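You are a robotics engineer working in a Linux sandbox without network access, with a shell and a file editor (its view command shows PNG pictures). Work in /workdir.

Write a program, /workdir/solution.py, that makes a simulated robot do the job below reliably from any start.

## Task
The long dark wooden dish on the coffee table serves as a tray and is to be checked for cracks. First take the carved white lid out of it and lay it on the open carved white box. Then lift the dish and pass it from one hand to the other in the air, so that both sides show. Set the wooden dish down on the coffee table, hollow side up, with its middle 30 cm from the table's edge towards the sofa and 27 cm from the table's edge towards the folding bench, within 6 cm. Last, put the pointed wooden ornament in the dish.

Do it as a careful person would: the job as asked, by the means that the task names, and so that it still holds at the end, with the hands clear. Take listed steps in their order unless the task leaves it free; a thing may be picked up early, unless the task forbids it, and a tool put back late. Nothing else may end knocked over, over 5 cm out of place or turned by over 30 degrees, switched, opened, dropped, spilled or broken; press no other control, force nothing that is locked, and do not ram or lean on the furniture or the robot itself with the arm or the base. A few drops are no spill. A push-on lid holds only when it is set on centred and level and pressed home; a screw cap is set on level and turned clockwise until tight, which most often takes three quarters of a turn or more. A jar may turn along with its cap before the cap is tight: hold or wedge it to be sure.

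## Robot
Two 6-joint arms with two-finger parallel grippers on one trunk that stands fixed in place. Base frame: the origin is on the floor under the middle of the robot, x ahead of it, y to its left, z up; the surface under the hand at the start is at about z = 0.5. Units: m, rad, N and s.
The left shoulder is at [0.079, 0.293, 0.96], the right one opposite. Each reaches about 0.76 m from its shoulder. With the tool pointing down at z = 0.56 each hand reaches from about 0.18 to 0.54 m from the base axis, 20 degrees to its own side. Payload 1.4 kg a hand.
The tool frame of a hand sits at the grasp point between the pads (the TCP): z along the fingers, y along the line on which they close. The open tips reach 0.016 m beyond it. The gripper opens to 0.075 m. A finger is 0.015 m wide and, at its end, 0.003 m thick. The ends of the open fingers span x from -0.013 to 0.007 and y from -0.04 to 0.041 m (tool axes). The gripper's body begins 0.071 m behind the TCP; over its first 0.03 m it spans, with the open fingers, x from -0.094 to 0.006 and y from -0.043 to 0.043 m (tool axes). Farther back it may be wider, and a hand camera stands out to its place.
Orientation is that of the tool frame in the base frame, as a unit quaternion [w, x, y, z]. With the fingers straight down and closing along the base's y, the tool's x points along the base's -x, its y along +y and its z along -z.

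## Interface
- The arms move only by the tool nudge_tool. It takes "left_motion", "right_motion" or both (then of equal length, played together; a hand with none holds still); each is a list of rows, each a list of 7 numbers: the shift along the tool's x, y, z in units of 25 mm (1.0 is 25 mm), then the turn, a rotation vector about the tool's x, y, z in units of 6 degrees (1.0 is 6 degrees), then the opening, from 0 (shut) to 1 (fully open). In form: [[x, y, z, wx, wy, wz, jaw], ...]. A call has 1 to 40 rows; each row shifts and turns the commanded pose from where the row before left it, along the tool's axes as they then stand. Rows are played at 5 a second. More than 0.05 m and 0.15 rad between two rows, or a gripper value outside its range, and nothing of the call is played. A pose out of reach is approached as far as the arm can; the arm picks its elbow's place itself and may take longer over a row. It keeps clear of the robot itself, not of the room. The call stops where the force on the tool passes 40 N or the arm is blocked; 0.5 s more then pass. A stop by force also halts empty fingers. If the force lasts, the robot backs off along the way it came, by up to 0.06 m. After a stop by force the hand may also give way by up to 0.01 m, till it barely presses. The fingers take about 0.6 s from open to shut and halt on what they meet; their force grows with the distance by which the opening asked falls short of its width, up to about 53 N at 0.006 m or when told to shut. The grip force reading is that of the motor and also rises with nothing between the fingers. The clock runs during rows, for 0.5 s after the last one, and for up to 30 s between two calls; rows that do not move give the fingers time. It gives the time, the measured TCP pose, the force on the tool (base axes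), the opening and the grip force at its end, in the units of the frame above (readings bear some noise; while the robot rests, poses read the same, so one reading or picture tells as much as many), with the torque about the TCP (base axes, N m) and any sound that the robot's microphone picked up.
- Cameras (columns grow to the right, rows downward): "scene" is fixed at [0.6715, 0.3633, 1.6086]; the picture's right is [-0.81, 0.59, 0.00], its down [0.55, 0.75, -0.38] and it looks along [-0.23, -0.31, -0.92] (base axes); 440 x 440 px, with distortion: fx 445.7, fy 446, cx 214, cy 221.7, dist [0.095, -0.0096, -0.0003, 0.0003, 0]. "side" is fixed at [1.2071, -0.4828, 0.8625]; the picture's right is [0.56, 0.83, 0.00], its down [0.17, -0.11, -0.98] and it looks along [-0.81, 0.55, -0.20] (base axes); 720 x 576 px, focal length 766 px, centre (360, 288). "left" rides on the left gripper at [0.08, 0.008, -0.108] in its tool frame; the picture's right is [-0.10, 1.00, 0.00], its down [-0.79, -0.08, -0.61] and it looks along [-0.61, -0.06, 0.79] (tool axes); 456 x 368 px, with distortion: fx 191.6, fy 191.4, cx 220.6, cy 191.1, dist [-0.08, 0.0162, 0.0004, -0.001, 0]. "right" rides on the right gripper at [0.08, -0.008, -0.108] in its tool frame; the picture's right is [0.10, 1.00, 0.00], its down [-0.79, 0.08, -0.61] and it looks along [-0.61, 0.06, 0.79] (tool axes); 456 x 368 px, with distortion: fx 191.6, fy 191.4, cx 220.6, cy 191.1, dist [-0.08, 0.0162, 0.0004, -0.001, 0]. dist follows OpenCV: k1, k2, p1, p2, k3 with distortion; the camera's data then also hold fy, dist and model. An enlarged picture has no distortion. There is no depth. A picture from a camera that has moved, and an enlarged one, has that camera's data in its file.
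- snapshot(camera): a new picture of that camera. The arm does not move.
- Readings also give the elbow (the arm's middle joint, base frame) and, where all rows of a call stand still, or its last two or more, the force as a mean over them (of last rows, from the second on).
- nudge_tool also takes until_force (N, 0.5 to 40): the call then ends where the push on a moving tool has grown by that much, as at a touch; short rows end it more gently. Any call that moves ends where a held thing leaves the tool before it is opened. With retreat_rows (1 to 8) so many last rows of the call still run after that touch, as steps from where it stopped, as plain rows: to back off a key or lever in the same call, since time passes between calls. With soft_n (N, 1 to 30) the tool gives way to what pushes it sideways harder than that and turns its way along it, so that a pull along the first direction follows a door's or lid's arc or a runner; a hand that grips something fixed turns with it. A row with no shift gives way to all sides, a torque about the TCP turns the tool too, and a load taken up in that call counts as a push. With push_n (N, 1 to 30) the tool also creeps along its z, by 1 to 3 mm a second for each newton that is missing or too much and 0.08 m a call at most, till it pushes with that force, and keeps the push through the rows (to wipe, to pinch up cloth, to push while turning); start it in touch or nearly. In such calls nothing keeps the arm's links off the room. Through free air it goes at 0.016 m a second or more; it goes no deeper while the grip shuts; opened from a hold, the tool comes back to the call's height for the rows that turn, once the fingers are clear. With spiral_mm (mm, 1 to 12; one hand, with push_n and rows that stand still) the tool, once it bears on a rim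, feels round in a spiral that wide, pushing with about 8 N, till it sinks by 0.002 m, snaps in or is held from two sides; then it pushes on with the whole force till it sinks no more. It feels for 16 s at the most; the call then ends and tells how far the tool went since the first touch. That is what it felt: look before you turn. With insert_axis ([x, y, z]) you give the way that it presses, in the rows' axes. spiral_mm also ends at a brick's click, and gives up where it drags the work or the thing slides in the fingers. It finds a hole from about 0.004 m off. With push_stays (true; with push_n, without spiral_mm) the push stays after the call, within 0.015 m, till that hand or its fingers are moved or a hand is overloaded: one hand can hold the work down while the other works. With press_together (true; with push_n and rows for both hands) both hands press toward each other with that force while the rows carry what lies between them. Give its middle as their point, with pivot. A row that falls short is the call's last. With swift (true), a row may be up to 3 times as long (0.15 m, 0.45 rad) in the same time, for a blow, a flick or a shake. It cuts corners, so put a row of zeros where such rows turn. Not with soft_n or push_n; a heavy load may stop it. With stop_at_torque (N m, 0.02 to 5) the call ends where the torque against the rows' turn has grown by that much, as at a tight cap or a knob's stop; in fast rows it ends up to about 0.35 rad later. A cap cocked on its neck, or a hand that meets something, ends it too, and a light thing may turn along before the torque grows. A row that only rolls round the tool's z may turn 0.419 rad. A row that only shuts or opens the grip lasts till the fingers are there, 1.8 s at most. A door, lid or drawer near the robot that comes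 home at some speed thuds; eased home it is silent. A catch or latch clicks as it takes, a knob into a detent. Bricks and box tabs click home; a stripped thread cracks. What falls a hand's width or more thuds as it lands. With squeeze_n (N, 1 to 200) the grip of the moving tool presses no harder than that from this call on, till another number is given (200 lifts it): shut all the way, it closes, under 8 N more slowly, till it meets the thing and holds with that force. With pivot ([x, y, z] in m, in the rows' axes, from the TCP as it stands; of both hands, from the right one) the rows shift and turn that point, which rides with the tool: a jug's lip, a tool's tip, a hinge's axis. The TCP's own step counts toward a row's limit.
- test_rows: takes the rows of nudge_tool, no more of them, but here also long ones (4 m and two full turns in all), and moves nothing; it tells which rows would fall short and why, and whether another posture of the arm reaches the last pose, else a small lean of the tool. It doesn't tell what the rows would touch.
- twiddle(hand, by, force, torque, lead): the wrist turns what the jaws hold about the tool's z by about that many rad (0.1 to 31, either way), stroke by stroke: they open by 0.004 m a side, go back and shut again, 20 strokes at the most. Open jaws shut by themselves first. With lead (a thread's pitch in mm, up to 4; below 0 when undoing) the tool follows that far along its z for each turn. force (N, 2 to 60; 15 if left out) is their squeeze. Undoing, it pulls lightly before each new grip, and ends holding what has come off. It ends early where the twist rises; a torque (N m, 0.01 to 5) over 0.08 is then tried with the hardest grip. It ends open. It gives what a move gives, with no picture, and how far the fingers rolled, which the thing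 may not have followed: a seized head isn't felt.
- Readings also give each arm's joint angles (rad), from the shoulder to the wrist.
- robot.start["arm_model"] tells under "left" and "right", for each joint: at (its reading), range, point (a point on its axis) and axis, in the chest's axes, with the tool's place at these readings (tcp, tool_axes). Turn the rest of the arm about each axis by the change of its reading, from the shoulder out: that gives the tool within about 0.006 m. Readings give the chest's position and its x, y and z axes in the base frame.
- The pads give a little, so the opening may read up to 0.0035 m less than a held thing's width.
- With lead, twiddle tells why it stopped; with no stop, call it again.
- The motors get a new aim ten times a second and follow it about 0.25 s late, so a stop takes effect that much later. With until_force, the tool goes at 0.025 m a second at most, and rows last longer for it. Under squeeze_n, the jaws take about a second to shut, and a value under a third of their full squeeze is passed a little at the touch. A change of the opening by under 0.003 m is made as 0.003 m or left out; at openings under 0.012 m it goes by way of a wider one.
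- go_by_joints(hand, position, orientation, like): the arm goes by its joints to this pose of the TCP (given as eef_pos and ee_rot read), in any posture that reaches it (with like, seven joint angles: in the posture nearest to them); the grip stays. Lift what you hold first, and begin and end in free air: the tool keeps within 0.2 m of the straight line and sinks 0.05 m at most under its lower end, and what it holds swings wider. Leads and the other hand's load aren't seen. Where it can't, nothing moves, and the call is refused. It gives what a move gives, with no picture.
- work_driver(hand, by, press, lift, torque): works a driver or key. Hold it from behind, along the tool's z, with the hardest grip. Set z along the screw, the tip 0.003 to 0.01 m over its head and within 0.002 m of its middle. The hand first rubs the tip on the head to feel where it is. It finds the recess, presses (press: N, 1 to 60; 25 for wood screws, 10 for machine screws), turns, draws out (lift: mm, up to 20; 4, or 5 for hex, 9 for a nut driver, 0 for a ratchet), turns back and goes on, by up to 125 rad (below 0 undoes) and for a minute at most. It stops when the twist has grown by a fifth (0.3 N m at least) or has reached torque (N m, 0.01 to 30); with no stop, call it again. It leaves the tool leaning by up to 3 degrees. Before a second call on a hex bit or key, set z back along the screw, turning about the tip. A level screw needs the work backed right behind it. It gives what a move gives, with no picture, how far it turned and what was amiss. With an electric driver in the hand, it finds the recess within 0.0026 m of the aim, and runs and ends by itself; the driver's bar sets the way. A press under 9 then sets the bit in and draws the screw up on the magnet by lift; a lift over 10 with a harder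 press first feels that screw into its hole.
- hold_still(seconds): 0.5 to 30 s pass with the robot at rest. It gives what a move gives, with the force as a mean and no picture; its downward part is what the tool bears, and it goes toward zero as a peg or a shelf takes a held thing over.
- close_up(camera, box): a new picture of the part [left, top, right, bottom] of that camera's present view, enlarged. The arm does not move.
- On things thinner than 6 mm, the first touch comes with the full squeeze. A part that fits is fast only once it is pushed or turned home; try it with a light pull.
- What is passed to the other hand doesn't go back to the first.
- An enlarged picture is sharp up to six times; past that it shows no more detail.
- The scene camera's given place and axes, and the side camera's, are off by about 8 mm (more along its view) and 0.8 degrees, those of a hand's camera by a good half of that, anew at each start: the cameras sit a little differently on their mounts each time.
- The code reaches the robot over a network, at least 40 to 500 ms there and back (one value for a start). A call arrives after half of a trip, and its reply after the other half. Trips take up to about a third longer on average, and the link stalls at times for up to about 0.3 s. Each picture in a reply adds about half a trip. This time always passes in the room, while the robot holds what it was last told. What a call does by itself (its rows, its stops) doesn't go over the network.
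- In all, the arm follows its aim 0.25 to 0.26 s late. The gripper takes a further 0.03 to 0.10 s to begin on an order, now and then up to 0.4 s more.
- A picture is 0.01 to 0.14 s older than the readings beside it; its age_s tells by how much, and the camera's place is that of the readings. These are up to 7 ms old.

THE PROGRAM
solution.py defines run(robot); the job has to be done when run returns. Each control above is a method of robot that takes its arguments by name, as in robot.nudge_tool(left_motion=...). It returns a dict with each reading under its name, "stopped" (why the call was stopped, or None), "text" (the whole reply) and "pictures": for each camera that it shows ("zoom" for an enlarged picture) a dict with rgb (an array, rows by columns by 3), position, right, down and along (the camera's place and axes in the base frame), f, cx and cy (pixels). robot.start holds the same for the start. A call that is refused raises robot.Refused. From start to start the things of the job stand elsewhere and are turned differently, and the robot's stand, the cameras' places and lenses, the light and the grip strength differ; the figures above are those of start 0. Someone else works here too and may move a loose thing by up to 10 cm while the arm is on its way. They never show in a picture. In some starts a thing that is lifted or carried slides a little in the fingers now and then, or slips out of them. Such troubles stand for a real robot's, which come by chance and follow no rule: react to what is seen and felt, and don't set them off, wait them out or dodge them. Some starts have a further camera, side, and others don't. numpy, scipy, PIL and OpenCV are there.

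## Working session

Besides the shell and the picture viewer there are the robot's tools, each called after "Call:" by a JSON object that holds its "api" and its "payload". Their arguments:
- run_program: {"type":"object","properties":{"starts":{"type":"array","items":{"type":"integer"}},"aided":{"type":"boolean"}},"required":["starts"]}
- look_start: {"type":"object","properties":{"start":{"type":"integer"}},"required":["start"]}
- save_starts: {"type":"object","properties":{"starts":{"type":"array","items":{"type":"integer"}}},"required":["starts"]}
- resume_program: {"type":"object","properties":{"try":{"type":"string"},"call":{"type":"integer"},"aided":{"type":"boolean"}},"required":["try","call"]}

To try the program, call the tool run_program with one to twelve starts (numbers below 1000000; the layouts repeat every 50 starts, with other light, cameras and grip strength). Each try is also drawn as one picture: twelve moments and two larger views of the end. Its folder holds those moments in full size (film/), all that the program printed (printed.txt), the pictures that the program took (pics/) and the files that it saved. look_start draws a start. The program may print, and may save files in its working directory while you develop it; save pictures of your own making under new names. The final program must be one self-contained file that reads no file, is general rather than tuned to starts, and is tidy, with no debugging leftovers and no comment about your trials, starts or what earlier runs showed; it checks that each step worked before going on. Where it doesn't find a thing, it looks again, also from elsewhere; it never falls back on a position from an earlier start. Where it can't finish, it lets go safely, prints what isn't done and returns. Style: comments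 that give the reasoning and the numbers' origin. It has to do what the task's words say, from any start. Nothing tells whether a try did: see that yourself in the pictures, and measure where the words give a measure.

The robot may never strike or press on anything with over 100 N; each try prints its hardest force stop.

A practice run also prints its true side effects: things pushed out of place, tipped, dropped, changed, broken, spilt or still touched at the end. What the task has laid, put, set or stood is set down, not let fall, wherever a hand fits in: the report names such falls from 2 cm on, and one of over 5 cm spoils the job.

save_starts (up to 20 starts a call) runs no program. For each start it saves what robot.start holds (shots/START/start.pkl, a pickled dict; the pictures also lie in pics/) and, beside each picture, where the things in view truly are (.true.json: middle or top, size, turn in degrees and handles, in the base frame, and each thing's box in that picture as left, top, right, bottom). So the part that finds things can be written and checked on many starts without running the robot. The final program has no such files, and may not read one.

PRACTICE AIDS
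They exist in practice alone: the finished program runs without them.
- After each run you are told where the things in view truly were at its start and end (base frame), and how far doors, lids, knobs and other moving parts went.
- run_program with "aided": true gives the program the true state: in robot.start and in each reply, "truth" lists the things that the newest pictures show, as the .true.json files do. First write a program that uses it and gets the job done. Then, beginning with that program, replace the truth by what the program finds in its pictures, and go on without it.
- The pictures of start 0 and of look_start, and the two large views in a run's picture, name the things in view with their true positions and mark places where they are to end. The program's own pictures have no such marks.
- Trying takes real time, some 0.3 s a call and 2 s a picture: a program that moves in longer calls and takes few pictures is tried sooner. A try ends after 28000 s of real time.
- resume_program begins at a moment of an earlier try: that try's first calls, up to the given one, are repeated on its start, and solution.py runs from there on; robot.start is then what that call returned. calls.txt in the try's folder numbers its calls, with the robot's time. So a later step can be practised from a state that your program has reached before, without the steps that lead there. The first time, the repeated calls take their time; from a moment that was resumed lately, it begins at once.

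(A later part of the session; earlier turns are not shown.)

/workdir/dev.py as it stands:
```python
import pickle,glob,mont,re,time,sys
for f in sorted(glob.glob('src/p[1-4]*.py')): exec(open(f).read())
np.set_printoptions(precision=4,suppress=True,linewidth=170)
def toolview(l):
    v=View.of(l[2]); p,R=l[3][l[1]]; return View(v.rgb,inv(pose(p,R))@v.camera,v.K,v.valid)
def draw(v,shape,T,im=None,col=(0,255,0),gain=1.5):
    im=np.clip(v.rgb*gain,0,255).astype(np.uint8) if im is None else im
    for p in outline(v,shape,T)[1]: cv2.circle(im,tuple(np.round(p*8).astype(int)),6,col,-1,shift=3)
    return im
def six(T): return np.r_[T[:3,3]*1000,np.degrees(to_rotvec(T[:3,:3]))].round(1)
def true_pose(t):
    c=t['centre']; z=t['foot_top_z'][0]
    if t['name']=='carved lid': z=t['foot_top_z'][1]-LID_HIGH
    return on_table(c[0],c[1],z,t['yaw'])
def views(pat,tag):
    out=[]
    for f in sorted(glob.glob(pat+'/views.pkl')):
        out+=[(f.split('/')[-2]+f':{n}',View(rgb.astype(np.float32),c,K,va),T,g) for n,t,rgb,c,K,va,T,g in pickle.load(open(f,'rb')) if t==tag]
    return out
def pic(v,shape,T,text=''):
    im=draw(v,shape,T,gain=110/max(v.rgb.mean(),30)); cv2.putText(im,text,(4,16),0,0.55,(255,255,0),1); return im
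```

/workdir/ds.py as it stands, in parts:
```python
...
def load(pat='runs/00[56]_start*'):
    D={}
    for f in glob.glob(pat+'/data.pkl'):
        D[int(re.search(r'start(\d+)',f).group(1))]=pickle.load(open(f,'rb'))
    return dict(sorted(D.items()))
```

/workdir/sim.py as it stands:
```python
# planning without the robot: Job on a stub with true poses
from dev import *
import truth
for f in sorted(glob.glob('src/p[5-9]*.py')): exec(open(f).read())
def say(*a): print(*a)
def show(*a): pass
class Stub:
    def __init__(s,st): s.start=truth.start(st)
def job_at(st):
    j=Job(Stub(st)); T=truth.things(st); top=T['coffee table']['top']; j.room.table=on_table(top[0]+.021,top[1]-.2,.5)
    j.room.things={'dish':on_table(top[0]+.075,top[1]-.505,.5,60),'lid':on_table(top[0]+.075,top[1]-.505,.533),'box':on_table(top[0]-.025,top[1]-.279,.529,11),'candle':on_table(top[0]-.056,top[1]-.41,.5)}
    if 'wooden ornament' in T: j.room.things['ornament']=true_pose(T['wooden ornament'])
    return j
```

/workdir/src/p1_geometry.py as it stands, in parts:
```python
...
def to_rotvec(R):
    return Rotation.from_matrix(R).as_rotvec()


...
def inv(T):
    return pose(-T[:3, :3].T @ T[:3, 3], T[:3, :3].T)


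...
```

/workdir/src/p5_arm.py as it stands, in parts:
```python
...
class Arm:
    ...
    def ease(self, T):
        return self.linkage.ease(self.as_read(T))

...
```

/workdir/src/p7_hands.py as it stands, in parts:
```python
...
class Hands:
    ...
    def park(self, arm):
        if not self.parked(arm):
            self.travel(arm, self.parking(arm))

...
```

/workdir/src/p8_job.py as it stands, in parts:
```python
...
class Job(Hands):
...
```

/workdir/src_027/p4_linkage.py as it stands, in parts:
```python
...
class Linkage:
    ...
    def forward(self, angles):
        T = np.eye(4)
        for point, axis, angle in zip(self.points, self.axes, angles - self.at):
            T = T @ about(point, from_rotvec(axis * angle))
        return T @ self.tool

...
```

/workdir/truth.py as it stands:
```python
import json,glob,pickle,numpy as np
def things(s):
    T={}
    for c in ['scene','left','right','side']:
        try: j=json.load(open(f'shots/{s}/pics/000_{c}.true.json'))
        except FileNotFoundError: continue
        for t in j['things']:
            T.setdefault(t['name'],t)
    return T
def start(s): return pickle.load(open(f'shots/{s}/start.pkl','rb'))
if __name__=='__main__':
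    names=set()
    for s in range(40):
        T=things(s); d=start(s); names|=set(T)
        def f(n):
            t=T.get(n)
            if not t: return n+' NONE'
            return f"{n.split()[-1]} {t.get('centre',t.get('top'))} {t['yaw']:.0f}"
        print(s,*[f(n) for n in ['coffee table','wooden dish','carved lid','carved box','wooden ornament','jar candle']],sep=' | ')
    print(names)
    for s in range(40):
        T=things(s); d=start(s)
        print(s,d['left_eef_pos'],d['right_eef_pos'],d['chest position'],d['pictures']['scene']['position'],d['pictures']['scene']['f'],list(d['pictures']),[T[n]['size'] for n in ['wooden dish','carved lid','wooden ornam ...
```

```bash
cd /workdir; cat src/p3_vision.py; cat build.py; cat runs/032_start72/calls.txt | sed -n 62,78p
```

```text
# --------------------------------------------------------------------------------------
# Vision: the known shapes are matched to the edges in a picture.
# --------------------------------------------------------------------------------------

class View:
    """A picture without distortion, with its camera's pose."""

    def __init__(self, rgb, camera, K, valid=None):
        self.rgb, self.camera, self.K = rgb, camera, K
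        self.valid = np.ones(rgb.shape[:2], np.uint8) if valid is None else valid
        self.eye = camera[:3, 3]
        self._features = {}

    @staticmethod
    def of(picture):
        axes = np.column_stack([picture["right"], picture["down"], picture["along"]])
        camera = pose(picture["position"], Rotation.from_matrix(axes).as_matrix())
        K = np.array([[picture["f"], 0, picture["cx"]],
                      [0, picture.get("fy", picture["f"]), picture["cy"]], [0, 0, 1]])
        rgb, valid = np.asarray(picture["rgb"], np.uint8), None
        if picture.get("dist") is not None:
            dist = np.asarray(picture["dist"], float)
            valid = cv2.undistort(np.full(rgb.shape[:2], 255, np.uint8), K, dist) // 255
            rgb = cv2.undistort(rgb, K, dist)
        return View(rgb.astype(np.float32), camera, K, valid)

    def placed(self, camera):
        return View(self.rgb, camera, self.K, self.valid)

    def depth(self, points):
        return (np.asarray(points) - self.eye) @ self.camera[:3, 2]

    def project(self, points):
        v = (np.asarray(points) - self.eye) @ self.camera[:3, :3] @ self.K.T
        return v[..., :2] / np.maximum(v[..., 2:], 1e-3)

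    def ray(self, uv):
        return unit(self.camera[:3, :3] @ np.linalg.solve(self.K, [uv[0], uv[1], 1.0]))

    def at_height(self, uv, z):
        ray = self.ray(uv)
        return self.eye + ray * (z - self.eye[2]) / ray[2]

    def feature(self, kind):
        if kind not in self._features:
            self._features[kind] = kind(self.rgb).astype(np.float32)
        return self._features[kind]

    def cover(self, shape, T):
        """The pixels that a shape at pose T covers."""
        mask = np.zeros(self.valid.shape, np.uint8)
        corners = apply(T, shape.corners)
        ahead = self.depth(corners) > 0.01
        uv = np.round(np.clip(self.project(corners), -4000, 4000) * 16).astype(np.int32)
        for face in shape.faces:
            if ahead[face].all():
                cv2.fillPoly(mask, [uv[face]], 1, shift=4)
        return mask

    def hide(self, shape, T, margin=3):
        """Leave out what lies behind a shape, and a margin of so many pixels."""
        grown = cv2.dilate(self.cover(shape, T), np.ones((2 * margin + 1,) * 2, np.uint8))
        self.valid = self.valid * (1 - grown)

    def aimed(self, point, half, pixel, axes=None):
        """The same view through a camera turned to these axes, `pixel` metres a pixel at
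        `point`. Looking straight down, a level thing looks alike wherever it stands."""
        if axes is None:
            axes = axes_from(point - self.eye, self.camera[:3, 1])
        v = (point - self.eye) @ axes
        f, n = v[2] / pixel, int(half / pixel)
        K = np.array([[f, 0, n - f * v[0] / v[2]], [0, f, n - f * v[1] / v[2]], [0, 0, 1]])
        H = self.K @ self.camera[:3, :3].T @ axes @ np.linalg.inv(K)
        shrink = pixel * self.K[0, 0] / max(self.depth(point), 0.05)
        rgb = cv2.GaussianBlur(self.rgb, (0, 0), 0.4 * shrink) if shrink > 1.3 else self.rgb
        size, flags = (2 * n + 1,) * 2, cv2.INTER_LINEAR | cv2.WARP_INVERSE_MAP
        valid = cv2.warpPerspective(self.valid * 255, H, size, flags=flags) // 255
        rows, cols = np.indices(size)
        valid *= H[2, 0] * cols + H[2, 1] * rows + H[2, 2] > 0
        rgb = cv2.warpPerspective(rgb, H, size, flags=flags, borderMode=cv2.BORDER_REPLICATE)
        return View(rgb, pose(self.eye, axes), K, valid)


def frame_on(view, point, half):
    """The box of pixels, shaped like the picture, that shows `half` m round a point."""
    size = np.array(view.valid.shape[::-1])
    share = np.clip(2 * half * view.K[0, 0] / max(view.depth(point), 0.05) / size.min(), 1 / 6, 1)
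    corner = np.clip(view.project(point) - share * size / 2, 0, size * (1 - share))
    return [int(v) for v in (*corner, *(corner + share * size))]


def sample(image, uv):
    return map_coordinates(image, [uv[..., 1], uv[..., 0]], order=0, cval=0)


def outline(view, shape, T):
    """The shape's edge points that show in a view: their places in the shape's frame,
    their pixels, and the picture's direction in which the shape's feature falls."""
    to_eye = unit(apply(inv(T), view.eye) - shape.points)
    a, b = np.sum(to_eye * shape.face_a, axis=1), np.sum(to_eye * shape.face_b, axis=1)
    marked = shape.falls.any(axis=1)
    # The contour runs where a face turned to the eye meets one turned away.
    chosen = np.where(marked, a > 0.1, a * b < 0)
    own, marked = shape.points[chosen], marked[chosen]
    points = apply(T, own)
    uv = view.project(points)
    along = unit(view.project(apply(T, own + 1e-4 * shape.tangents[chosen])) - uv)
    normal = np.column_stack([-along[:, 1], along[:, 0]])
    mask = view.cover(shape, T).astype(float)
    side = sample(mask, uv - 1.8 * normal) - sample(mask, uv + 1.8 * normal)
    falls = view.project(apply(T, own + 1e-4 * shape.falls[chosen])) - uv
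    side = np.where(marked, np.sign(np.sum(falls * normal, axis=1)), side)
    keep = (side != 0) & (view.depth(points) > 0.03)
    keep &= (sample(view.valid, uv + 2 * normal) > 0) & (sample(view.valid, uv - 2 * normal) > 0)
    return own[keep], uv[keep], (normal * side[:, None])[keep]


def find_steps(view, shape, uv, normal, span):
    """Along each normal, the offset (px) of the best step, and its height; 1 is the usual."""
    offsets = np.arange(-span - 2, span + 2.1, 0.5)
    along = np.column_stack([normal[:, 1], -normal[:, 0]])
    lines = uv[:, None] + offsets[None, :, None] * normal[:, None]

    def drop(kind):
        profile = np.mean([map_coordinates(view.feature(kind), (lines + a * along[:, None]).T[::-1],
                                           order=1, mode="nearest").T for a in (-2, -1, 0, 1, 2)], axis=0)
        # 6 turns the slope of a step blurred over about 3 px back into the step's height.
        return -6 * gaussian_filter1d(profile, 1.6, axis=1, order=1) * sample(view.valid, lines)

    slope = drop(shape.feature) / shape.step
    if shape.shading:
        slope = np.hypot(np.maximum(slope, 0), shape.shading * drop(lightness))
    liked = np.sqrt(np.maximum(slope, 0)) * np.exp(-0.5 * (offsets / (1.2 * span)) ** 2)
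    liked[:, 1:-1] *= (slope[:, 1:-1] >= slope[:, :-2]) & (slope[:, 1:-1] >= slope[:, 2:])
    best = np.argmax(liked[:, 2:-2], axis=1) + 2
    rows = np.arange(len(uv))
    before, peak, after = slope[rows, best - 1], slope[rows, best], slope[rows, best + 1]
    fraction = np.clip(0.5 * (before - after) / np.minimum(before - 2 * peak + after, -1e-9), -1, 1)
    return offsets[best] + 0.5 * fraction, peak * (liked[rows, best] > 0)


class Fit:
    """A fitted pose, the share of the visible edge points that met an edge, and a merit
    that is less by 0.05 for a pose three times as far off its prior as is usual."""

    def __init__(self, T, share=0.0, strain=0.0):
        self.T, self.share, self.merit = T, share, share - 0.005 * strain


def fit(views, shape, T, spread, pivot=None, spans=(6, 4, 2.5, 2), prior=None):
    """Refine pose T. `spread` is how far it may be off the prior pose (m along, then degrees
    about, the base axes through the pivot); that holds what the picture leaves open."""
    prior = T if prior is None else prior
    pivot = prior[:3, 3] if pivot is None else pivot
    stiffness = 1 / np.r_[spread[:3], np.radians(spread[3:])] ** 2
    share = strayed = 0
    for span in spans:
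        seen = []
        for view in views:
            points, uv, normal = outline(view, shape, T)
            if len(points):
                offset, height = find_steps(view, shape, uv, normal, span)
                weight = np.clip(height - 0.3, 0, 1)
                seen.append((view, points, uv + offset[:, None] * normal, normal, weight))
        count = sum(len(s[1]) for s in seen)
        if count < 8:
            return Fit(T)
        for _ in range(4):
            errors, slopes, weights = [], [], []
            for view, points, target, normal, weight in seen:
                world = apply(T, points)
                uv = view.project(world)
                moves = [np.broadcast_to(a, world.shape) for a in (X, Y, Z)]
                moves += [np.cross(a, world - pivot) for a in (X, Y, Z)]
                slopes.append(np.column_stack([np.sum((view.project(world + 1e-5 * m) - uv) * normal,
                                                      axis=1) / 1e-5 for m in moves]))
                errors.append(np.sum((target - uv) * normal, axis=1))
                weights.append(weight)
            error, J, weight = np.concatenate(errors), np.vstack(slopes), np.concatenate(weights)
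            share = np.mean(weight * np.exp(-0.5 * (error / 1.3) ** 2))
            # Neighbouring points err alike, so all of them count as 60 readings of 1 px at most.
            weight = weight / (1 + (error / (0.35 * span)) ** 2) * min(1, 60 / count)
            motion = T @ inv(prior)
            strayed = np.r_[apply(motion, pivot) - pivot, to_rotvec(motion[:3, :3])]
            step = np.linalg.solve(J.T @ (J * weight[:, None]) + np.diag(stiffness),
                                   J.T @ (error * weight) - stiffness * strayed)
            T = shifted(about(pivot, from_rotvec(step[3:])) @ T, step[:3])
    return Fit(T, share, stiffness @ strayed ** 2)


def peaks(score, count, radius):
    """The highest places (value, column, row) of a map, at least `radius` px apart."""
    score, found = score.copy(), []
    for _ in range(count):
        _, value, _, place = cv2.minMaxLoc(score)
        found.append((value, *place))
        cv2.circle(score, place, radius, -9.0, -1)
    return found


def falling(image):
    """The way in which an image falls. Only the direction counts, once a step is about 1 high."""
    image = cv2.GaussianBlur(image, (0, 0), 1.1)
    fall = -np.dstack([cv2.Sobel(image, cv2.CV_32F, 1, 0), cv2.Sobel(image, cv2.CV_32F, 0, 1)]) / 8
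    return fall / (np.linalg.norm(fall, axis=2, keepdims=True) + 1 / 3)


def doubled(v):
    """Vectors with their angles doubled, which makes opposite ones alike."""
    x, y = v[..., 0], v[..., 1]
    return np.stack([x * x - y * y, 2 * x * y], axis=-1) / (np.hypot(x, y)[..., None] + 1e-6)


def sweep(view, shape, poses, reach, spaced=0.005, level=True):
    """Slide each pose's outline over the view by up to `reach` px. Returns scores and poses
    of matches `spaced` m apart: moved level to the match, or else across the view."""
    fall = falling(view.feature(shape.feature) / shape.step)
    if shape.shading:
        fall = np.dstack([fall, doubled(falling(view.feature(lightness) * shape.shading))])
    valid = cv2.erode(view.valid, np.ones((3, 3), np.uint8)).astype(np.float32)
    fall, valid = (cv2.copyMakeBorder(a, *(reach,) * 4, cv2.BORDER_CONSTANT)
                   for a in (fall * valid[..., None], valid))
    whole = View(view.rgb, view.camera, view.K)
    found = []
    for T in poses:
        _, uv, normal = outline(whole, shape, T)
        if len(uv) < 8:
            continue
        uv = np.round(uv).astype(int)
        (left, top), (right, bottom) = uv.min(axis=0), uv.max(axis=0)
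        template = np.zeros((bottom - top + 1, right - left + 1, fall.shape[2]), np.float32)
        ways = np.hstack([normal, doubled(normal)]) if shape.shading else normal
        np.add.at(template, (uv[:, 1] - top, uv[:, 0] - left), ways / len(uv))
        window = np.s_[top:bottom + 2 * reach + 1, left:right + 2 * reach + 1]
        score = cv2.matchTemplate(fall[window], template, cv2.TM_CCORR)
        # A match that is partly hidden is judged by the part that shows, down to a half.
        shown = cv2.matchTemplate(valid[window], np.linalg.norm(template[..., :2], axis=2), cv2.TM_CCORR)
        middle = apply(T, shape.middle)
        radius = int(spaced * view.K[0, 0] / view.depth(middle)) + 1
        for value, col, row in peaks(score / np.maximum(shown, 0.5), 3, radius):
            there = view.project(middle) + (col - reach, row - reach)
            if level:
                place = view.at_height(there, middle[2])
            else:
                place = view.eye + view.ray(there) * np.linalg.norm(middle - view.eye)
            found.append((value, shifted(T, place - middle)))
    return found


def distinct(matches, keep, spaced=(0.005, 8)):
    """The poses of the best few matches that differ by so many m or degrees."""
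    best = []
    for _, T in sorted(matches, key=lambda match: -match[0]):
        if len(best) < keep and all(np.any(np.greater(apart(T, other), spaced)) for other in best):
            best.append(T)
    return best


def best_fit(view, shape, poses, spread, **options):
    fits = [fit([view], shape, T, spread, **options) for T in poses]
    return max(fits, key=lambda f: f.merit, default=Fit(np.eye(4)))


def spun(T, step, full):
    """T turned about the vertical in steps, up to the angle at which the shape repeats."""
    return [about(T[:3, 3], turn(Z, a)) @ T for a in np.arange(0, full, step)]


def tilts(angle):
    """No turn, and turns by an angle towards six sides."""
    return [np.eye(3)] + [turn(turn(Z, side) @ X, angle) for side in range(0, 360, 60)]


def within_table(table, points, margin=0.0):
    own = apply(inv(table), points)
    return np.hypot(own[..., 0] / (TABLE_HALF[0] + margin), own[..., 1] / (TABLE_HALF[1] + margin)) < 1


# How far a thing that stands on the table may be off its guess in the fixed camera's
# view: anywhere along the table, but level to the camera's own error of 0.8 degrees.
STANDING = (0.03, 0.03, 0.004, 0.8, 0.8, 20)


def find_table(view):
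    guess = on_table(0.45, 0.1, TABLE_Z)  # only the middle of a search 0.4 m each way
    plan = view.aimed(guess[:3, 3], 0.9, 0.008, DOWN)
    poses = distinct(sweep(plan, TABLE, [guess @ pose(R=turn(Z, a)) for a in range(-24, 25, 4)], 50), 3)
    return best_fit(view, TABLE, poses, (0.05, 0.05, 0.012, 0.5, 0.5, 10), spans=(8, 5, 3, 2))


def candidates(view, table, shape, T, step, full, pixel, keep=3):
    """Likely places on the table for a shape that lies like T, turned any way. A tall thing
    looks different from place to place, so the top is searched in six tiles."""
    matches, reach = [], 0.18
    for x, y in product((-0.15, 0.15), (-0.31, 0, 0.31)):
        there = shifted(T, np.r_[apply(table, (x, y, 0))[:2] - T[:2, 3], 0])
        if view.depth(there[:3, 3]) > 0.1 and view.eye[2] > there[2, 3] + 0.15:
            plan = view.aimed(apply(there, shape.middle), reach + 1.5 * shape.radius, pixel, DOWN)
            matches += sweep(plan, shape, spun(there, step, full), int(reach / pixel), 0.05)
    matches = [match for match in matches if within_table(table, match[1][:3, 3], 0.02)]
    return distinct(matches, keep, (0.05, 360))


def seen_on(view, shape, T, kind):
    """A feature's values in all pixels that a shape covers."""
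    return view.feature(kind)[view.cover(shape, T) * view.valid > 0]


def yellow_spots(view, table, usual, keep=4):
    """Places over the table that are yellower than usual, the clearest first."""
    middle, pixel = table[:3, 3] + 0.06 * Z, 0.004
    plan = view.aimed(middle, TABLE_HALF[1] + 0.05, pixel, DOWN)
    excess = np.clip(plan.feature(yellowness) - usual, 0, 0.08) * plan.cover(TABLE, table) * plan.valid
    score = cv2.GaussianBlur(excess, (0, 0), 2.5) - cv2.GaussianBlur(excess, (0, 0), 12)
    return [plan.at_height((col, row), middle[2]) for _, col, row in peaks(score, keep, 18)]


def settle_on(view, shape, poses, reach, pixel, spread, keep=4, level=True, **options):
    """Sweep these poses by `reach` m in a coarse view, then fit the best ones."""
    middle = apply(poses[0], shape.middle)
    coarse = view.aimed(middle, shape.radius * 1.3 + reach, pixel)
    spaced = max(0.005, min(reach / 3, shape.radius / 15))  # a long outline matches all along its length
    poses = distinct(sweep(coarse, shape, poses, int(reach / pixel), spaced, level), keep, (spaced, 8))
    poses += [options["prior"]] if "prior" in options else []
    return best_fit(view, shape, poses, spread, **options)
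import glob,sys
s=''.join(open(f).read() for f in sorted(glob.glob('src/p*.py')))
if len(sys.argv)>1:
    for f in sys.argv[2:]: s+='\n\n'+open(f).read()
    s+=open('z_debug.py').read()
else: s=''.join(l for l in s.splitlines(True) if not l.rstrip().endswith('#DBG'))
compile(s,'solution.py','exec'); open('solution.py','w').write(s)
62 110.7 s nudge_tool
63 112.0 s nudge_tool
64 116.0 s nudge_tool
65 118.0 s nudge_tool
66 121.9 s nudge_tool
67 122.1 s close_up
68 124.2 s nudge_tool
69 130.2 s nudge_tool
70 131.3 s nudge_tool
71 132.2 s nudge_tool
72 136.4 s nudge_tool
73 136.6 s close_up
74 138.2 s nudge_tool
75 139.6 s nudge_tool
76 140.9 s nudge_tool
77 142.2 s nudge_tool
78 143.5 s nudge_tool
```

```bash
cd /workdir; cat t11.py; cat xlib.py; cat runs/032_start73/dbg.txt | grep -v "   settle\|   lower\|plan score" | grep "STEP\|room\|SETBACK"
```

```text
import sim
from sim import *
log=pickle.load(open(sys.argv[1]+'/rec.pkl','rb')); name=sys.argv[2]; a,b=map(int,sys.argv[3:5])
class S: start=log[0]
arm=Arm(Link(S),name); aim=arm.read
for i in range(1,min(b+1,len(log))):
    n,k,r=log[i]
    if n!='nudge_tool' or name+'_motion' not in k: continue
    for row in k[name+'_motion']: aim=aim@pose(np.array(row[:3])*.025,from_rotvec(np.radians(6)*np.array(row[3:6])))
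    arm.link.readings=r
    if i>=a:
        q,_,sp=arm.linkage.solve(aim); qm=np.array(r[name+'_joint angles'])[arm.linkage.used]
        print(i,len(k[name+'_motion']),'aim',(aim[:3,3]*1000).round(1),'got',((arm.read-aim)[:3,3]*1000).round(1),'q',q.round(3),'dq',((qm-q)*1000).round(0),'spare',round(sp,4),r[name+'_wrist_force'],r['stopped'] or '')
    if r['stopped']: aim=arm.read
def only(job,n):
    full=job.open_steps
    job.open_steps=lambda: [s for s in full() if s[0].__name__ in n]
    for a in job.arms: a.grip(JAW)
    return job.work()
def topple(job,which=0):
    for a in job.arms: a.grip(JAW)
    job.survey(); O=job.room.things['ornament']; arm=job.left; arm.grip(0)
    def free(s): return job.room.clearance(apply(O@pose((0,s*.07,0))@ORNAMENT_RESTS[1]@pose((0,0,0)),ORNAMENT.corners),skip=('ornament','table'))
    s=sorted((1,-1),key=free)[::-1][which]; say('topple',s,free(1),free(-1))
    p=apply(O,(0.005,0,0.105)); d=s*O[:3,1]
    R=max((turn(Z,y)@turn(Y,-t)@DOWN for t in range(0,70,10) for y in range(-40,41,20)),key=lambda R:min(arm.ease(pose(p+k*d,R)) for k in (-.06,.06))-lean(pose(R=R@DOWN))/400)
    job.travel(arm,pose(p-.06*d,R)); arm.move(pose(p+.05*d,R),GENTLE*2); arm.move(raised(arm.pose,.06)); arm.grip(JAW)
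    return job.work()
[10] room candle [379. -75. 500.] 3 | dish [ 508. -174.  500.] 60 | lid [ 508. -173.  533.] 0 | box [409.  54. 529.] 11 | ornament [552. 253. 499.] -15 | 
[10] STEP lay_lid
[44] room candle [379. -75. 500.] 3 | dish [ 509. -174.  500.] 60 | box [409.  54. 529.] 11 | ornament [553. 252. 499.] -15 | lid [404.  44. 556.] 12 | 
[44] STEP lay_lid
[77] room candle [379. -75. 500.] 3 | dish [ 509. -174.  500.] 60 | box [409.  54. 529.] 11 | ornament [553. 252. 499.] -15 | lid [408.  57. 556.] 11 | 
[77] STEP pass_dish
[133] room candle [379. -75. 500.] 3 | box [409.  54. 529.] 11 | ornament [552. 252. 499.] -15 | lid [408.  57. 556.] 11 | dish [466. 341. 500.] 39 | 
[133] STEP put_ornament
[165] room candle [379. -75. 500.] 3 | box [409.  54. 529.] 11 | lid [408.  57. 556.] 11 | dish [466. 341. 500.] 39 | ornament [469. 342. 527.] -47 | 
```

```bash
cd /workdir; python t11.py runs/032_start72 left 60 76; python - <<'E'
import pickle
log=pickle.load(open('runs/032_start72/rec.pkl','rb'))
for i in (69,70): print(log[i][2]['text'][:900]); print('--')
m=log[0]['arm_model']['left']; print(m['range'])
E
sed -n '1,/STEP pass/p' runs/032_start73/dbg.txt | head -90
```

```text
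60 10 aim [528.9 -93.8 744.3] got [2.2 0.9 7.5] q [ 0.55   1.264  1.586 -0.928  1.275  1.515] dq [ -5. -13.   7. -13. -10.  -4.] spare 0.1124 [-2.6, 3.1, 3.5] 
61 1 aim [528.9 -93.8 744.3] got [0.9 1.4 2. ] q [ 0.55   1.264  1.586 -0.928  1.275  1.515] dq [-2. -9.  6.  6.  4. 10.] spare 0.1124 [-2.0, 0.8, 2.7] 
68 4 aim [524.9 -91.2 787.9] got [ -8.9   8.3 -34.8] q [ 0.55   1.106  1.688 -0.861  1.275  1.515] dq [-2. 39. -0. 60. 10. -0.] spare 0.1294 [3.2, -1.2, -5.9] 
69 26 aim [320.9 306.7 850.7] got [ -2.    0.7 -13.1] q [-0.713  0.404  2.723 -0.469  0.309  0.559] dq [ 4. 10. 12.  5. 71.  0.] spare 0.349 [0.6, 0.9, -6.2] 
70 8 aim [321.  296.7 726.6] got [ -2.4  10.3 102.9] q [-0.672  1.102  2.563 -1.01   0.337  0.592] dq [ -37. -636.  172.  488.   38.  -32.] spare 0.3105 [-0.4, 0.4, 0.4] 
71 1 aim [321.  296.7 726.6] got [ -2.4  10.3 102.9] q [-0.672  1.102  2.563 -1.01   0.337  0.592] dq [ -37. -636.  172.  488.   38.  -32.] spare 0.3105 [-1.0, -1.5, -0.9] 
72 17 aim [427.2 325.8 469.8] got [  0.3  10.6 108.4] q [-0.512  1.986  1.261 -0.624  0.538  0.702] dq [ -24. -440.  537. -111.   24.    8.] spare 0.0658 [-1.5, 1.4, 0.0] 
74 3 aim [408.  339.9 476.8] got [-6.9  4.4 98.1] q [-0.575  1.925  1.333 -0.488  0.526  0.562] dq [ -15. -405.  491.  -69.   36.    3.] spare 0.0751 [0.6, -0.6, -7.5] 
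75 3 aim [404.5 337.4 464.3] got [ -0.5   8.4 106.6] q [-0.574  1.976  1.272 -0.466  0.527  0.562] dq [ -16. -440.  533. -103.   37.   10.] spare 0.0671 [-1.2, -0.4, 0.8] 
76 3 aim [401.5 335.8 459.1] got [  1.8   9.8 106.6] q [-0.574  1.997  1.245 -0.441  0.526  0.551] dq [ -16. -444.  537. -112.   38.   11.] spare 0.0638 [-0.1, -0.8, 1.9] 
time: 130.2
left_eef_pos: [0.3189, 0.3074, 0.8376]
left_ee_rot: [0.228, -0.375, 0.725, -0.53]
left_wrist_force: [0.6, 0.9, -6.2]
left_wrist_torque: [0.14, 0.2, 0.03]
left_finger_gap: 0.0081
left_grip_force: 53.0
left_joint angles: [-0.709, 0.414, 0.0, 2.735, -0.464, 0.38, 0.559]
left_elbow: [0.1561, 0.382, 1.2022]
right_eef_pos: [0.2006, -0.5518, 0.8813]
right_ee_rot: [-0.142, 0.489, 0.855, 0.094]
right_wrist_force: [-1.3, 2.9, 0.0]
right_wrist_torque: [-0.04, -0.07, -0.09]
right_finger_gap: 0.0499
right_grip_force: 0.0
right_joint angles: [-1.063, 0.613, 0.0, 1.532, 1.337, 1.559, -0.028]
right_elbow: [0.1438, -0.45, 1.1759]
left joints allow a turn about the tool's z of: [0.0, -1.047]
chest position: [-0.0, -0.0, 0.96]
chest axes: [[1.0, 0.0, 0.0], [0.0, 1.0, 0.0], [0.0, 0.0, 1.0]]
--
time: 131.3
left_eef_pos: [0.3186, 0.307, 0.8295]
left_ee_rot: [0.229, -0.374, 0.724, -0.532]
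left_wrist_force: [-0.4, 0.4, 0.4]
left_wrist_torque: [0.11, 0.21, 0.06]
left_finger_gap: 0.0081
left_grip_force: 53.0
left_joint angles: [-0.709, 0.466, 0.0, 2.735, -0.522, 0.375, 0.56]
left_elbow: [0.1652, 0.3901, 1.1961]
left hand out of reach, approached as far as the arm can: row 2 (row 2: the arm would meet the robot's body; short by 0.014 m and 0.0 rad)
right_eef_pos: [0.2006, -0.5518, 0.8813]
right_ee_rot: [-0.142, 0.489, 0.855, 0.094]
right_wrist_force: [0.0, 2.3, 0.1]
right_wrist_torque: [-0.04, -0.02, -0.02]
right_finger_gap: 0.0499
right_grip_force: 0.1
right_joint angles: [-1.063, 0.613, 0.0, 1.532, 1.337, 1.559, -0.028]
right_elbow: [0.1438, -0.45, 1.1759]
left joints allow a turn about the tool's z of: [0.0, -1.047]
chest position: [-0.0, -0.0, 0.96]
chest axes: [[1.0, 0.0, 0.0], 
--
[[-2.58309, 3.01942], [-1.53589, 2.05949], [0.0, 0.0], [0.03491, 3.05433], [-1.53589, 1.53589], [0.03491, 3.10669], [-2.05949, 2.05949]]
[0] plan score 0.2
[0] right travel False 0 0
[1] plan score 0.35
[1] left travel False 0 0
[3] right fingers [ 2.5  0.8  1.2  0.4  0.5 -0.2] 0.85
[4] left fingers [-4.6  0.2 -2.1 -0.1 -0.1  0.2] 0.70
[5] table [459.3 131.3 510.    0.1   0.3  -2.7] 0.72
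[6]   candle [379.1 -74.7 503.2   1.   -0.6   3. ] 0.89
[7]   dish [ 508.9 -172.8  502.8   -0.6    0.3   59.9] 0.75
[8]   lid [ 508.  -174.1  531.4    0.2   -0.1    0.1] 0.92
[8]   lid again [ 508.4 -173.4  533.3    0.7   -0.3    0.1] 0.91
[9]   box [409.   53.9 529.1  -0.8  -0.2  10.9] 0.95
[10]   ornament [552.5 252.5 499.   -0.1   0.3 -14.8] [0.8  0.31 0.35] 0.85
[10] room candle [379. -75. 500.] 3 | dish [ 508. -174.  500.] 60 | lid [ 508. -173.  533.] 0 | box [409.  54. 529.] 11 | ornament [552. 253. 499.] -15 | 
[10] STEP lay_lid
[10] plan score 0.72
[11] plan score 0.04
[11] right travel False 0 0
[13] right sees lid [ 1.4 -4.3 -2.5] [-4.1 11.1  3.4] 0.92
[13]    offset [11.3 -8.7 -3.6] skew [ 0.5  4.3 -2.8]
[13] plan score 0.78
[13] lid tilt 15 lean 0
[15] right sees lid [ 0.5 -0.7  0.1] [-0.4  1.3 -0.1] 0.85
[15]    offset [12.2 -9.7 -3.6] skew [ 1.1  5.  -2.9]
[16]    settle [ 2.1 -0.5  2.5]
[17]    settle [ 4.5 -0.4  2. ]
[18]    settle [ 1.7 -0.9  1.5]
[19] at lid [-4.3  0.3 -0.1  0.1 -0.6 -0. ] [ 0.0043  0.0003 -0.0018]
[20] gap 0.0674 60.0
[22] right holds [ 4.2  0.1  0.1 -2.  -0.  -0.3] 0.76 0.0675
[22] plan score 0.05
[22] right travel True 0.13 0.08
[26] right sees box [ 1.5 -0.3 -0.8] [-6.2  9.7  3.8] 0.85
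[26]    offset [ 19.  -16.3  -7.3] skew [ 2.2  5.5 -4.1]
[28] right holds [-0.1 -0.   0.  -0.1  0.1  0. ] 0.82 0.0675
[30]    settle [-1.   2.3 -0.5]
[31]    settle [-4.3  0.1 -0.2]
[32]    settle [-2.9  1.3 -0.3]
[33]    settle [-2.4  1.4 -0.4]
[34]    settle [-1.4  1.5 -0.3]
[35] at seat [-2.9 -3.2  5.3 -0.5  1.   0.1]
[38] plan score 0.04
[38] right travel False 0.08 0
[41]   candle [379.2 -74.7 503.2   1.   -0.7   2.8] 0.89
[42]   dish [ 509.1 -172.8  503.    -0.7    0.3   59.9] 0.75
[43]   lid [403.2  44.  553.6   0.   -0.4  11.5] 0.90
[43]   lid again [404.   44.3 555.9  -0.2  -1.5  11.6] 0.90
[44]   ornament [552.6 252.5 499.2  -0.1   0.3 -14.7] [0.76 0.27 0.34] 0.86
[44] room candle [379. -75. 500.] 3 | dish [ 509. -174.  500.] 60 | box [409.  54. 529.] 11 | ornament [553. 252. 499.] -15 | lid [404.  44. 556.] 12 | 
[44] STEP lay_lid
[44] plan score 0.79
[45] plan score 0.04
[45] left travel False 0 0
[47] left sees lid [-1.8 -1.1 -1.3] [  4.3 -32.4   3.2] 0.93
[47]    offset [14.7 16.1 -3.2] skew [-0.  0.  0.]
[47] plan score 0.8
[47] lid tilt 27 lean 2
[49] left sees lid [ 0.   0.1 -0.1] [-0.2  1.6 -1.4] 0.87
[49]    offset [14.9 14.5 -1.8] skew [ 0. -0. -0.]
[50]    settle [-0.4  2.7  0.7]
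[51]    settle [ 3.7 -1.8 -0.2]
[52]    settle [-1.7  0.3  0.7]
[53] at lid [-0.8  0.2 -0.4 -0.1 -0.1 -0. ] [ 0.0003 -0.0005  0.0007]
[54] gap 0.067 59.6
[56] left holds [ 2.5 -0.3 -0.8  0.4  0.1  0. ] 0.77 0.067
[56] plan score 0.03
[56] left travel True 0.04 0
[59] left sees box [-2.2 -1.  -0.9] [ 1.4  0.7 -0.3] 0.87
[59]    offset [15.5  9.5 -1.4] skew [ 0.1  2.3 -1.1]
[61] left holds [-0.   0.   0.  -0.   0.  -0.1] 0.85 0.067
[63]    settle [-1.6 -1.5  1.7]
[64]    settle [-1.5  2.2  0.2]
[65]    settle [ 1.  -2.   0.9]
[66]    settle [1.3 1.3 0.1]
[67]    settle [ 0.1 -0.7  0.6]
[67] at seat [-0.7 -0.1  4.4  0.3  0.2 -0. ]
[70] plan score 0.03
[70] left travel False 0.04 0.04
[74]   candle [379.2 -74.7 503.2   0.9  -0.7   3.1] 0.89
[75]   dish [ 509.1 -172.9  503.    -0.7    0.3   59.9] 0.75
[76]   lid [407.3  56.4 553.2   0.5  -0.2  11.4] 0.80
[76]   lid again [408.1  56.9 555.8   2.1  -1.2  11.3] 0.81
[77]   ornament [552.5 252.5 499.1  -0.1   0.3 -14.8] [0.78 0.3  0.34] 0.85
[77] room candle [379. -75. 500.] 3 | dish [ 509. -174.  500.] 60 | box [409.  54. 529.] 11 | ornament [553. 252. 499.] -15 | lid [408.  57. 556.] 11 | 
[77] STEP pass_dish
```

```bash
cd /workdir; ls; grep -l test_rows *.py; cat z_debug.py
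```

```text
build.py
dev.py
ds.py
e1.py
e2.py
e3.py
e4.py
e5.py
ed.py
f1.py
f2.py
k2.py
kin.py
lg.sh
m2.py
meas.py
mont.py
mot.py
pics
replay.py
rp
runs
shots
sim.py
sol_dev_backup.py
solution.py
src
src_015
src_024
src_027
start0
t1.py
t10.py
t11.py
t12.py
t13.py
t14.py
t15.py
t16.py
t17.py
t18.py
t19.py
t2.py
t20.py
t21.py
t22.py
t23.py
t24.py
t25.py
t26.py
t27.py
t28.py
t29.py
t3.py
t30.py
t31.py
t4.py
t5.py
t6.py
t7.py
t8.py
t9.py
truth.py
v
vis.py
x1.py
x2.py
xlib.py
z_debug.py
solution.py
x2.py


import pickle, traceback, os
np.set_printoptions(precision=4,suppress=True,linewidth=170)
DBG={'n':0,'truth':{},'dir':'.','t':0}
def say(*a): print(f"[{DBG['n']}]",*a,file=open(DBG['dir']+'/dbg.txt','a'))
def six(T): return np.r_[T[:3,3]*1000,np.degrees(to_rotvec(T[:3,:3]))].round(1)
VIEWS=[]
def show(v,shape,T,tag,guess=None):
    VIEWS.append((DBG['n'],tag,v.rgb.astype(np.uint8),v.camera,v.K,v.valid,T,guess))
    im=np.clip(v.rgb*(110/max(v.rgb.mean(),30))*(0.6+0.4*v.valid[...,None]),0,255).astype(np.uint8)
    for p in outline(v,shape,T)[1]: cv2.circle(im,tuple(int(a) for a in np.round(p*8)),7,(0,255,0),-1,shift=3)
    cv2.putText(im,f"{DBG['n']} {tag}",(4,16),0,0.55,(255,255,0),1)
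    cv2.imwrite(f"{DBG['dir']}/d{DBG['n']:03d}_{tag}.jpg",im[...,::-1])
def say_room(room,missing):
    say('room',*[f"{n} {(T[:3,3]*1000).round()} {heading(T):.0f}{' lean %.0f'%lean(T) if lean(T)>1.5 else ''} |" for n,T in room.things.items()],'MISSING' if missing else '',*missing)
def name_of(shape): return {id(s):n for n,s in SHAPES.items()}.get(id(shape),'table')
SIDE=globals().get("SIDE",False)
def side_view(job,p,half):
    if SIDE:
        v=job.link.picture('side'if 'side' in job.link.robot.start['pictures'] else 'scene'); show(v.aimed(p,half,half/300),DISH,pose((0,0,-9)),'side')
        for n in ('wooden dish','wooden ornament'):
            if n in DBG['truth']: t=DBG['truth'][n]; say('   TRUTH',n,t['centre'],t['yaw'],'tilt',t['tilt'])
class Recorder:
    def __init__(s,robot): s.r=robot; s.start=robot.start; s.Refused=robot.Refused; s.log=[robot.start]
    def __getattr__(s,name):
        def call(**k):
            DBG['n']+=1
            r=getattr(s.r,name)(**k); s.log.append((name,k,r))
            for t in r.get('truth',[]): DBG['truth'][t['name']]=t
            if r.get('stopped'): say('STOPPED',r['stopped'])
            if 'sound' in r.get('text','').lower() or 'hear' in r.get('text','').lower(): say('TEXT',[l for l in r['text'].splitlines() if 'sound' in l.lower() or 'hear' in l.lower()])
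            return r
        return call
_run=run
def run(robot):
    rec=Recorder(robot)
    try:
        if 'RESUME' in globals():
            rec.start=pickle.load(open('/workdir/runs/'+RESUME[0]+'/rec.pkl','rb'))[0]; rec.log=[rec.start]
            job=Job(rec); job.link.readings=rec.hold_still(seconds=.5); job.passed=job.shown=RESUME[1]
            for arm in job.arms: arm.aim=arm.read; arm.opening=min(1,arm.gap/JAW+0.002)
            import re
            m=re.search(r'room.*box \[([^]]*)\] (-?\d+)',open('/workdir/runs/'+RESUME[0]+'/dbg.txt').read())
            job.room.things['box']=on_table(*(np.array(m.group(1).split(),float)/1000),float(m.group(2)))
            if RESUME[1] or globals().get('LIDON'): job.room.things['lid']=raised(job.room.things['box'],.027)
            print(RESUME[2](job) if len(RESUME)>2 else job.work())
        else: _run(rec)
    except Exception: say(traceback.format_exc())
    say('end time',[l[2]['time'] for l in rec.log[1:] if 'time' in l[2]][-1:])
    pickle.dump(VIEWS,open(DBG['dir']+'/views.pkl','wb'))
    if DBG['dir']=='.': pickle.dump(rec.log,open('rec.pkl','wb'))
```

```bash
cd /workdir; cat x2.py; cat sim.py; cat t10.py
```

```text
def run(robot):
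    job=Job(robot); rng=np.random.default_rng(1); out=[]
    for arm in job.arms: job.park(arm)
    for arm,side in ((job.left,1),(job.right,-1)):
        n=0
        while n<(150 if side>0 else 40):
            az=rng.uniform(-80,80); tilt=rng.uniform(0,100); roll=rng.uniform(-180,180)
            R=turn(Z,az)@turn(Y,-tilt)@DOWN@turn(Z,roll)
            G=pose((rng.uniform(.15,.36),side*rng.uniform(-.2,.25),rng.uniform(.55,.9)),R)
            if arm.ease(G)<.05: continue
            w=apply(G,arm.linkage.wrist)
            if np.hypot(w[0],w[1])>.22: continue
            P=raised(shifted(G,(.2,0,0)),0)
            if arm.ease(P)<.05: continue
            way=arm.way(arm.pose,P,np.linspace(0,1,15),False)+arm.way(P,G,np.linspace(0,1,26)[1:],True)
            if min(arm.ease(T) for T in way)<.03: continue
            rows=[]
            for A,B in zip(way,way[1:]):
                c=inv(A)@B; rows.append([*(c[:3,3]/.025).tolist(),*(np.degrees(to_rotvec(c[:3,:3]))/6).tolist(),.67])
            r=robot.test_rows(**{arm.name+'_motion':rows}); n+=1
            out.append((arm.name,way,r['text']))
    pickle.dump((robot.start['arm_model'],robot.start['chest position'],out),open('tr.pkl','wb'))
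# planning without the robot: Job on a stub with true poses
from dev import *
import truth
for f in sorted(glob.glob('src/p[5-9]*.py')): exec(open(f).read())
def say(*a): print(*a)
def show(*a): pass
class Stub:
    def __init__(s,st): s.start=truth.start(st)
def job_at(st):
    j=Job(Stub(st)); T=truth.things(st); top=T['coffee table']['top']; j.room.table=on_table(top[0]+.021,top[1]-.2,.5)
    j.room.things={'dish':on_table(top[0]+.075,top[1]-.505,.5,60),'lid':on_table(top[0]+.075,top[1]-.505,.533),'box':on_table(top[0]-.025,top[1]-.279,.529,11),'candle':on_table(top[0]-.056,top[1]-.41,.5)}
    if 'wooden ornament' in T: j.room.things['ornament']=true_pose(T['wooden ornament'])
    return j
import sim
from sim import *
from multiprocessing import Pool
sim.side_view=lambda *a:None
def one(st):
    j=job_at(st); t0=time.time(); out=[]
    if 'ornament' not in j.room.things: return f'{st} -'
    sim.say=lambda *a: out.append(' '.join(map(str,a)))
    try:
        a,_,g,seat=j.plan_lid(j.arms,range(4)); out.append(f'lid {180-lean(g):.0f}')
        first,meeting,second,place=j.plan_pass(j.right,j.left)
        out.append(f'meet {six(meeting)[:3].round()} {heading(meeting):.0f} x {second[0,3]*1000:.0f} yaw {heading(place)%180:.0f} roll {lean(place):.0f}')
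        d=j.room.things.pop('dish'); j.left.load=Load('dish',inv(second)); j.travel=lambda *a:None; j.left.move=lambda *a:None; j.check_load=lambda *a:None
        j.show_underside(j.left,place); out[-1]=out[-1].split()[-1]
        j.room.things['dish']=levelled(place,.5); a,g,gap,p=best_of(j.ornament_plans(),'orn'); out.append(f'{a.name[0]} {gap[1]} t{180-lean(g):.0f}')
    except Setback as e: out.append('FAIL '+str(e))
    return f"{st} {j.dish_goal()[:2].round(2)} {(j.room.things['ornament'][:2,3]-j.dish_goal()[:2]).round(2)} "+re.sub(r' +',' ','|'.join(out).replace('plan score','').replace('. ',' ').replace('.]',']'))+f' {time.time()-t0:.0f}s'
with Pool(4) as p:
    for l in p.map(one,[int(a) for a in sys.argv[1:]]): print(l)
```

```bash
cd /workdir; cat > x3.py <<'E'
def run(robot):
    job=Job(robot); rng=np.random.default_rng(1); out=[]
    for arm in job.arms: job.park(arm)
    for arm,side in ((job.left,1),(job.right,-1)):
        n=0; L=arm.linkage
        while n<(160 if side>0 else 40):
            q=np.array([rng.uniform(-1.2,1.2),rng.uniform(-.2,1.8),2.0,rng.uniform(-1.4,1.4),rng.uniform(.2,2.9),rng.uniform(-1.9,1.9)])
            q2=q.copy(); q2[2]=3.0
            P=L.forward(q)
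            if arm.ease(P)<.05 or P[2,3]<.55: continue
            way=arm.way(arm.pose,P,np.linspace(0,1,15),False)+[L.forward(q+(q2-q)*s) for s in np.linspace(0,1,26)[1:]]
            if min(arm.ease(T) for T in way[:30])<.03: continue
            rows=[]
            for A,B in zip(way,way[1:]):
                c=inv(A)@B; rows.append([*(c[:3,3]/.025).tolist(),*(np.degrees(to_rotvec(c[:3,:3]))/6).tolist(),.67])
            try: r=robot.test_rows(**{arm.name+'_motion':rows})
            except robot.Refused as e: continue
            n+=1
            out.append((arm.name,way,r['text']))
    pickle.dump((robot.start['arm_model'],robot.start['chest position'],out),open('tr.pkl','wb'))
E
python build.py dev x3.py
```

```text
(no output)
```

Call:
{"api": "run_program", "payload": {"starts": [0]}}

```text
start 0: the program ran to its end; ended at 34 s after 202 calls; force stops 0; side effects: none; picture: runs/033_start0/film.png
truly, at the start (base frame, m): carved lid middle [0.545, -0.125, 0.535], turned -90.0 degrees; carved box middle [0.445, 0.101, 0.541], turned -79.0 degrees; wooden dish middle [0.545, -0.125, 0.546], turned -120.0 degrees; coffee table top [0.47, 0.38, 0.5], turned -90.0 degrees; wooden ornament middle [0.682, 0.157, 0.571], turned 158.0 degrees; glass lid middle [0.414, -0.03, 0.628], turned -90.0 degrees; jar candle middle [0.414, -0.03, 0.562], turned 148.0 degrees; glass coaster middle [0.447, 0.101, 0.526], turned -80.0 degrees; glass coaster middle [0.447, 0.102, 0.521], turned -81.0 degrees; glass coaster middle [0.447, 0.101, 0.516], turned -80.0 degrees; glass coaster middle [0.447, 0.102, 0.511], turned -82.0 degrees; coaster stand middle [0.447, 0.102, 0.523], turned -81.0 degrees
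truly, at the end (base frame, m): carved lid middle [0.545, -0.125, 0.535], turned -90.0 degrees; carved box middle [0.445, 0.101, 0.541], turned -79.0 degrees; wooden dish middle [0.545, -0.125, 0.546], turned -120.0 degrees; coffee table top [0.47, 0.38, 0.5], turned -90.0 degrees; wooden ornament middle [0.682, 0.157, 0.571], turned 158.0 degrees
```

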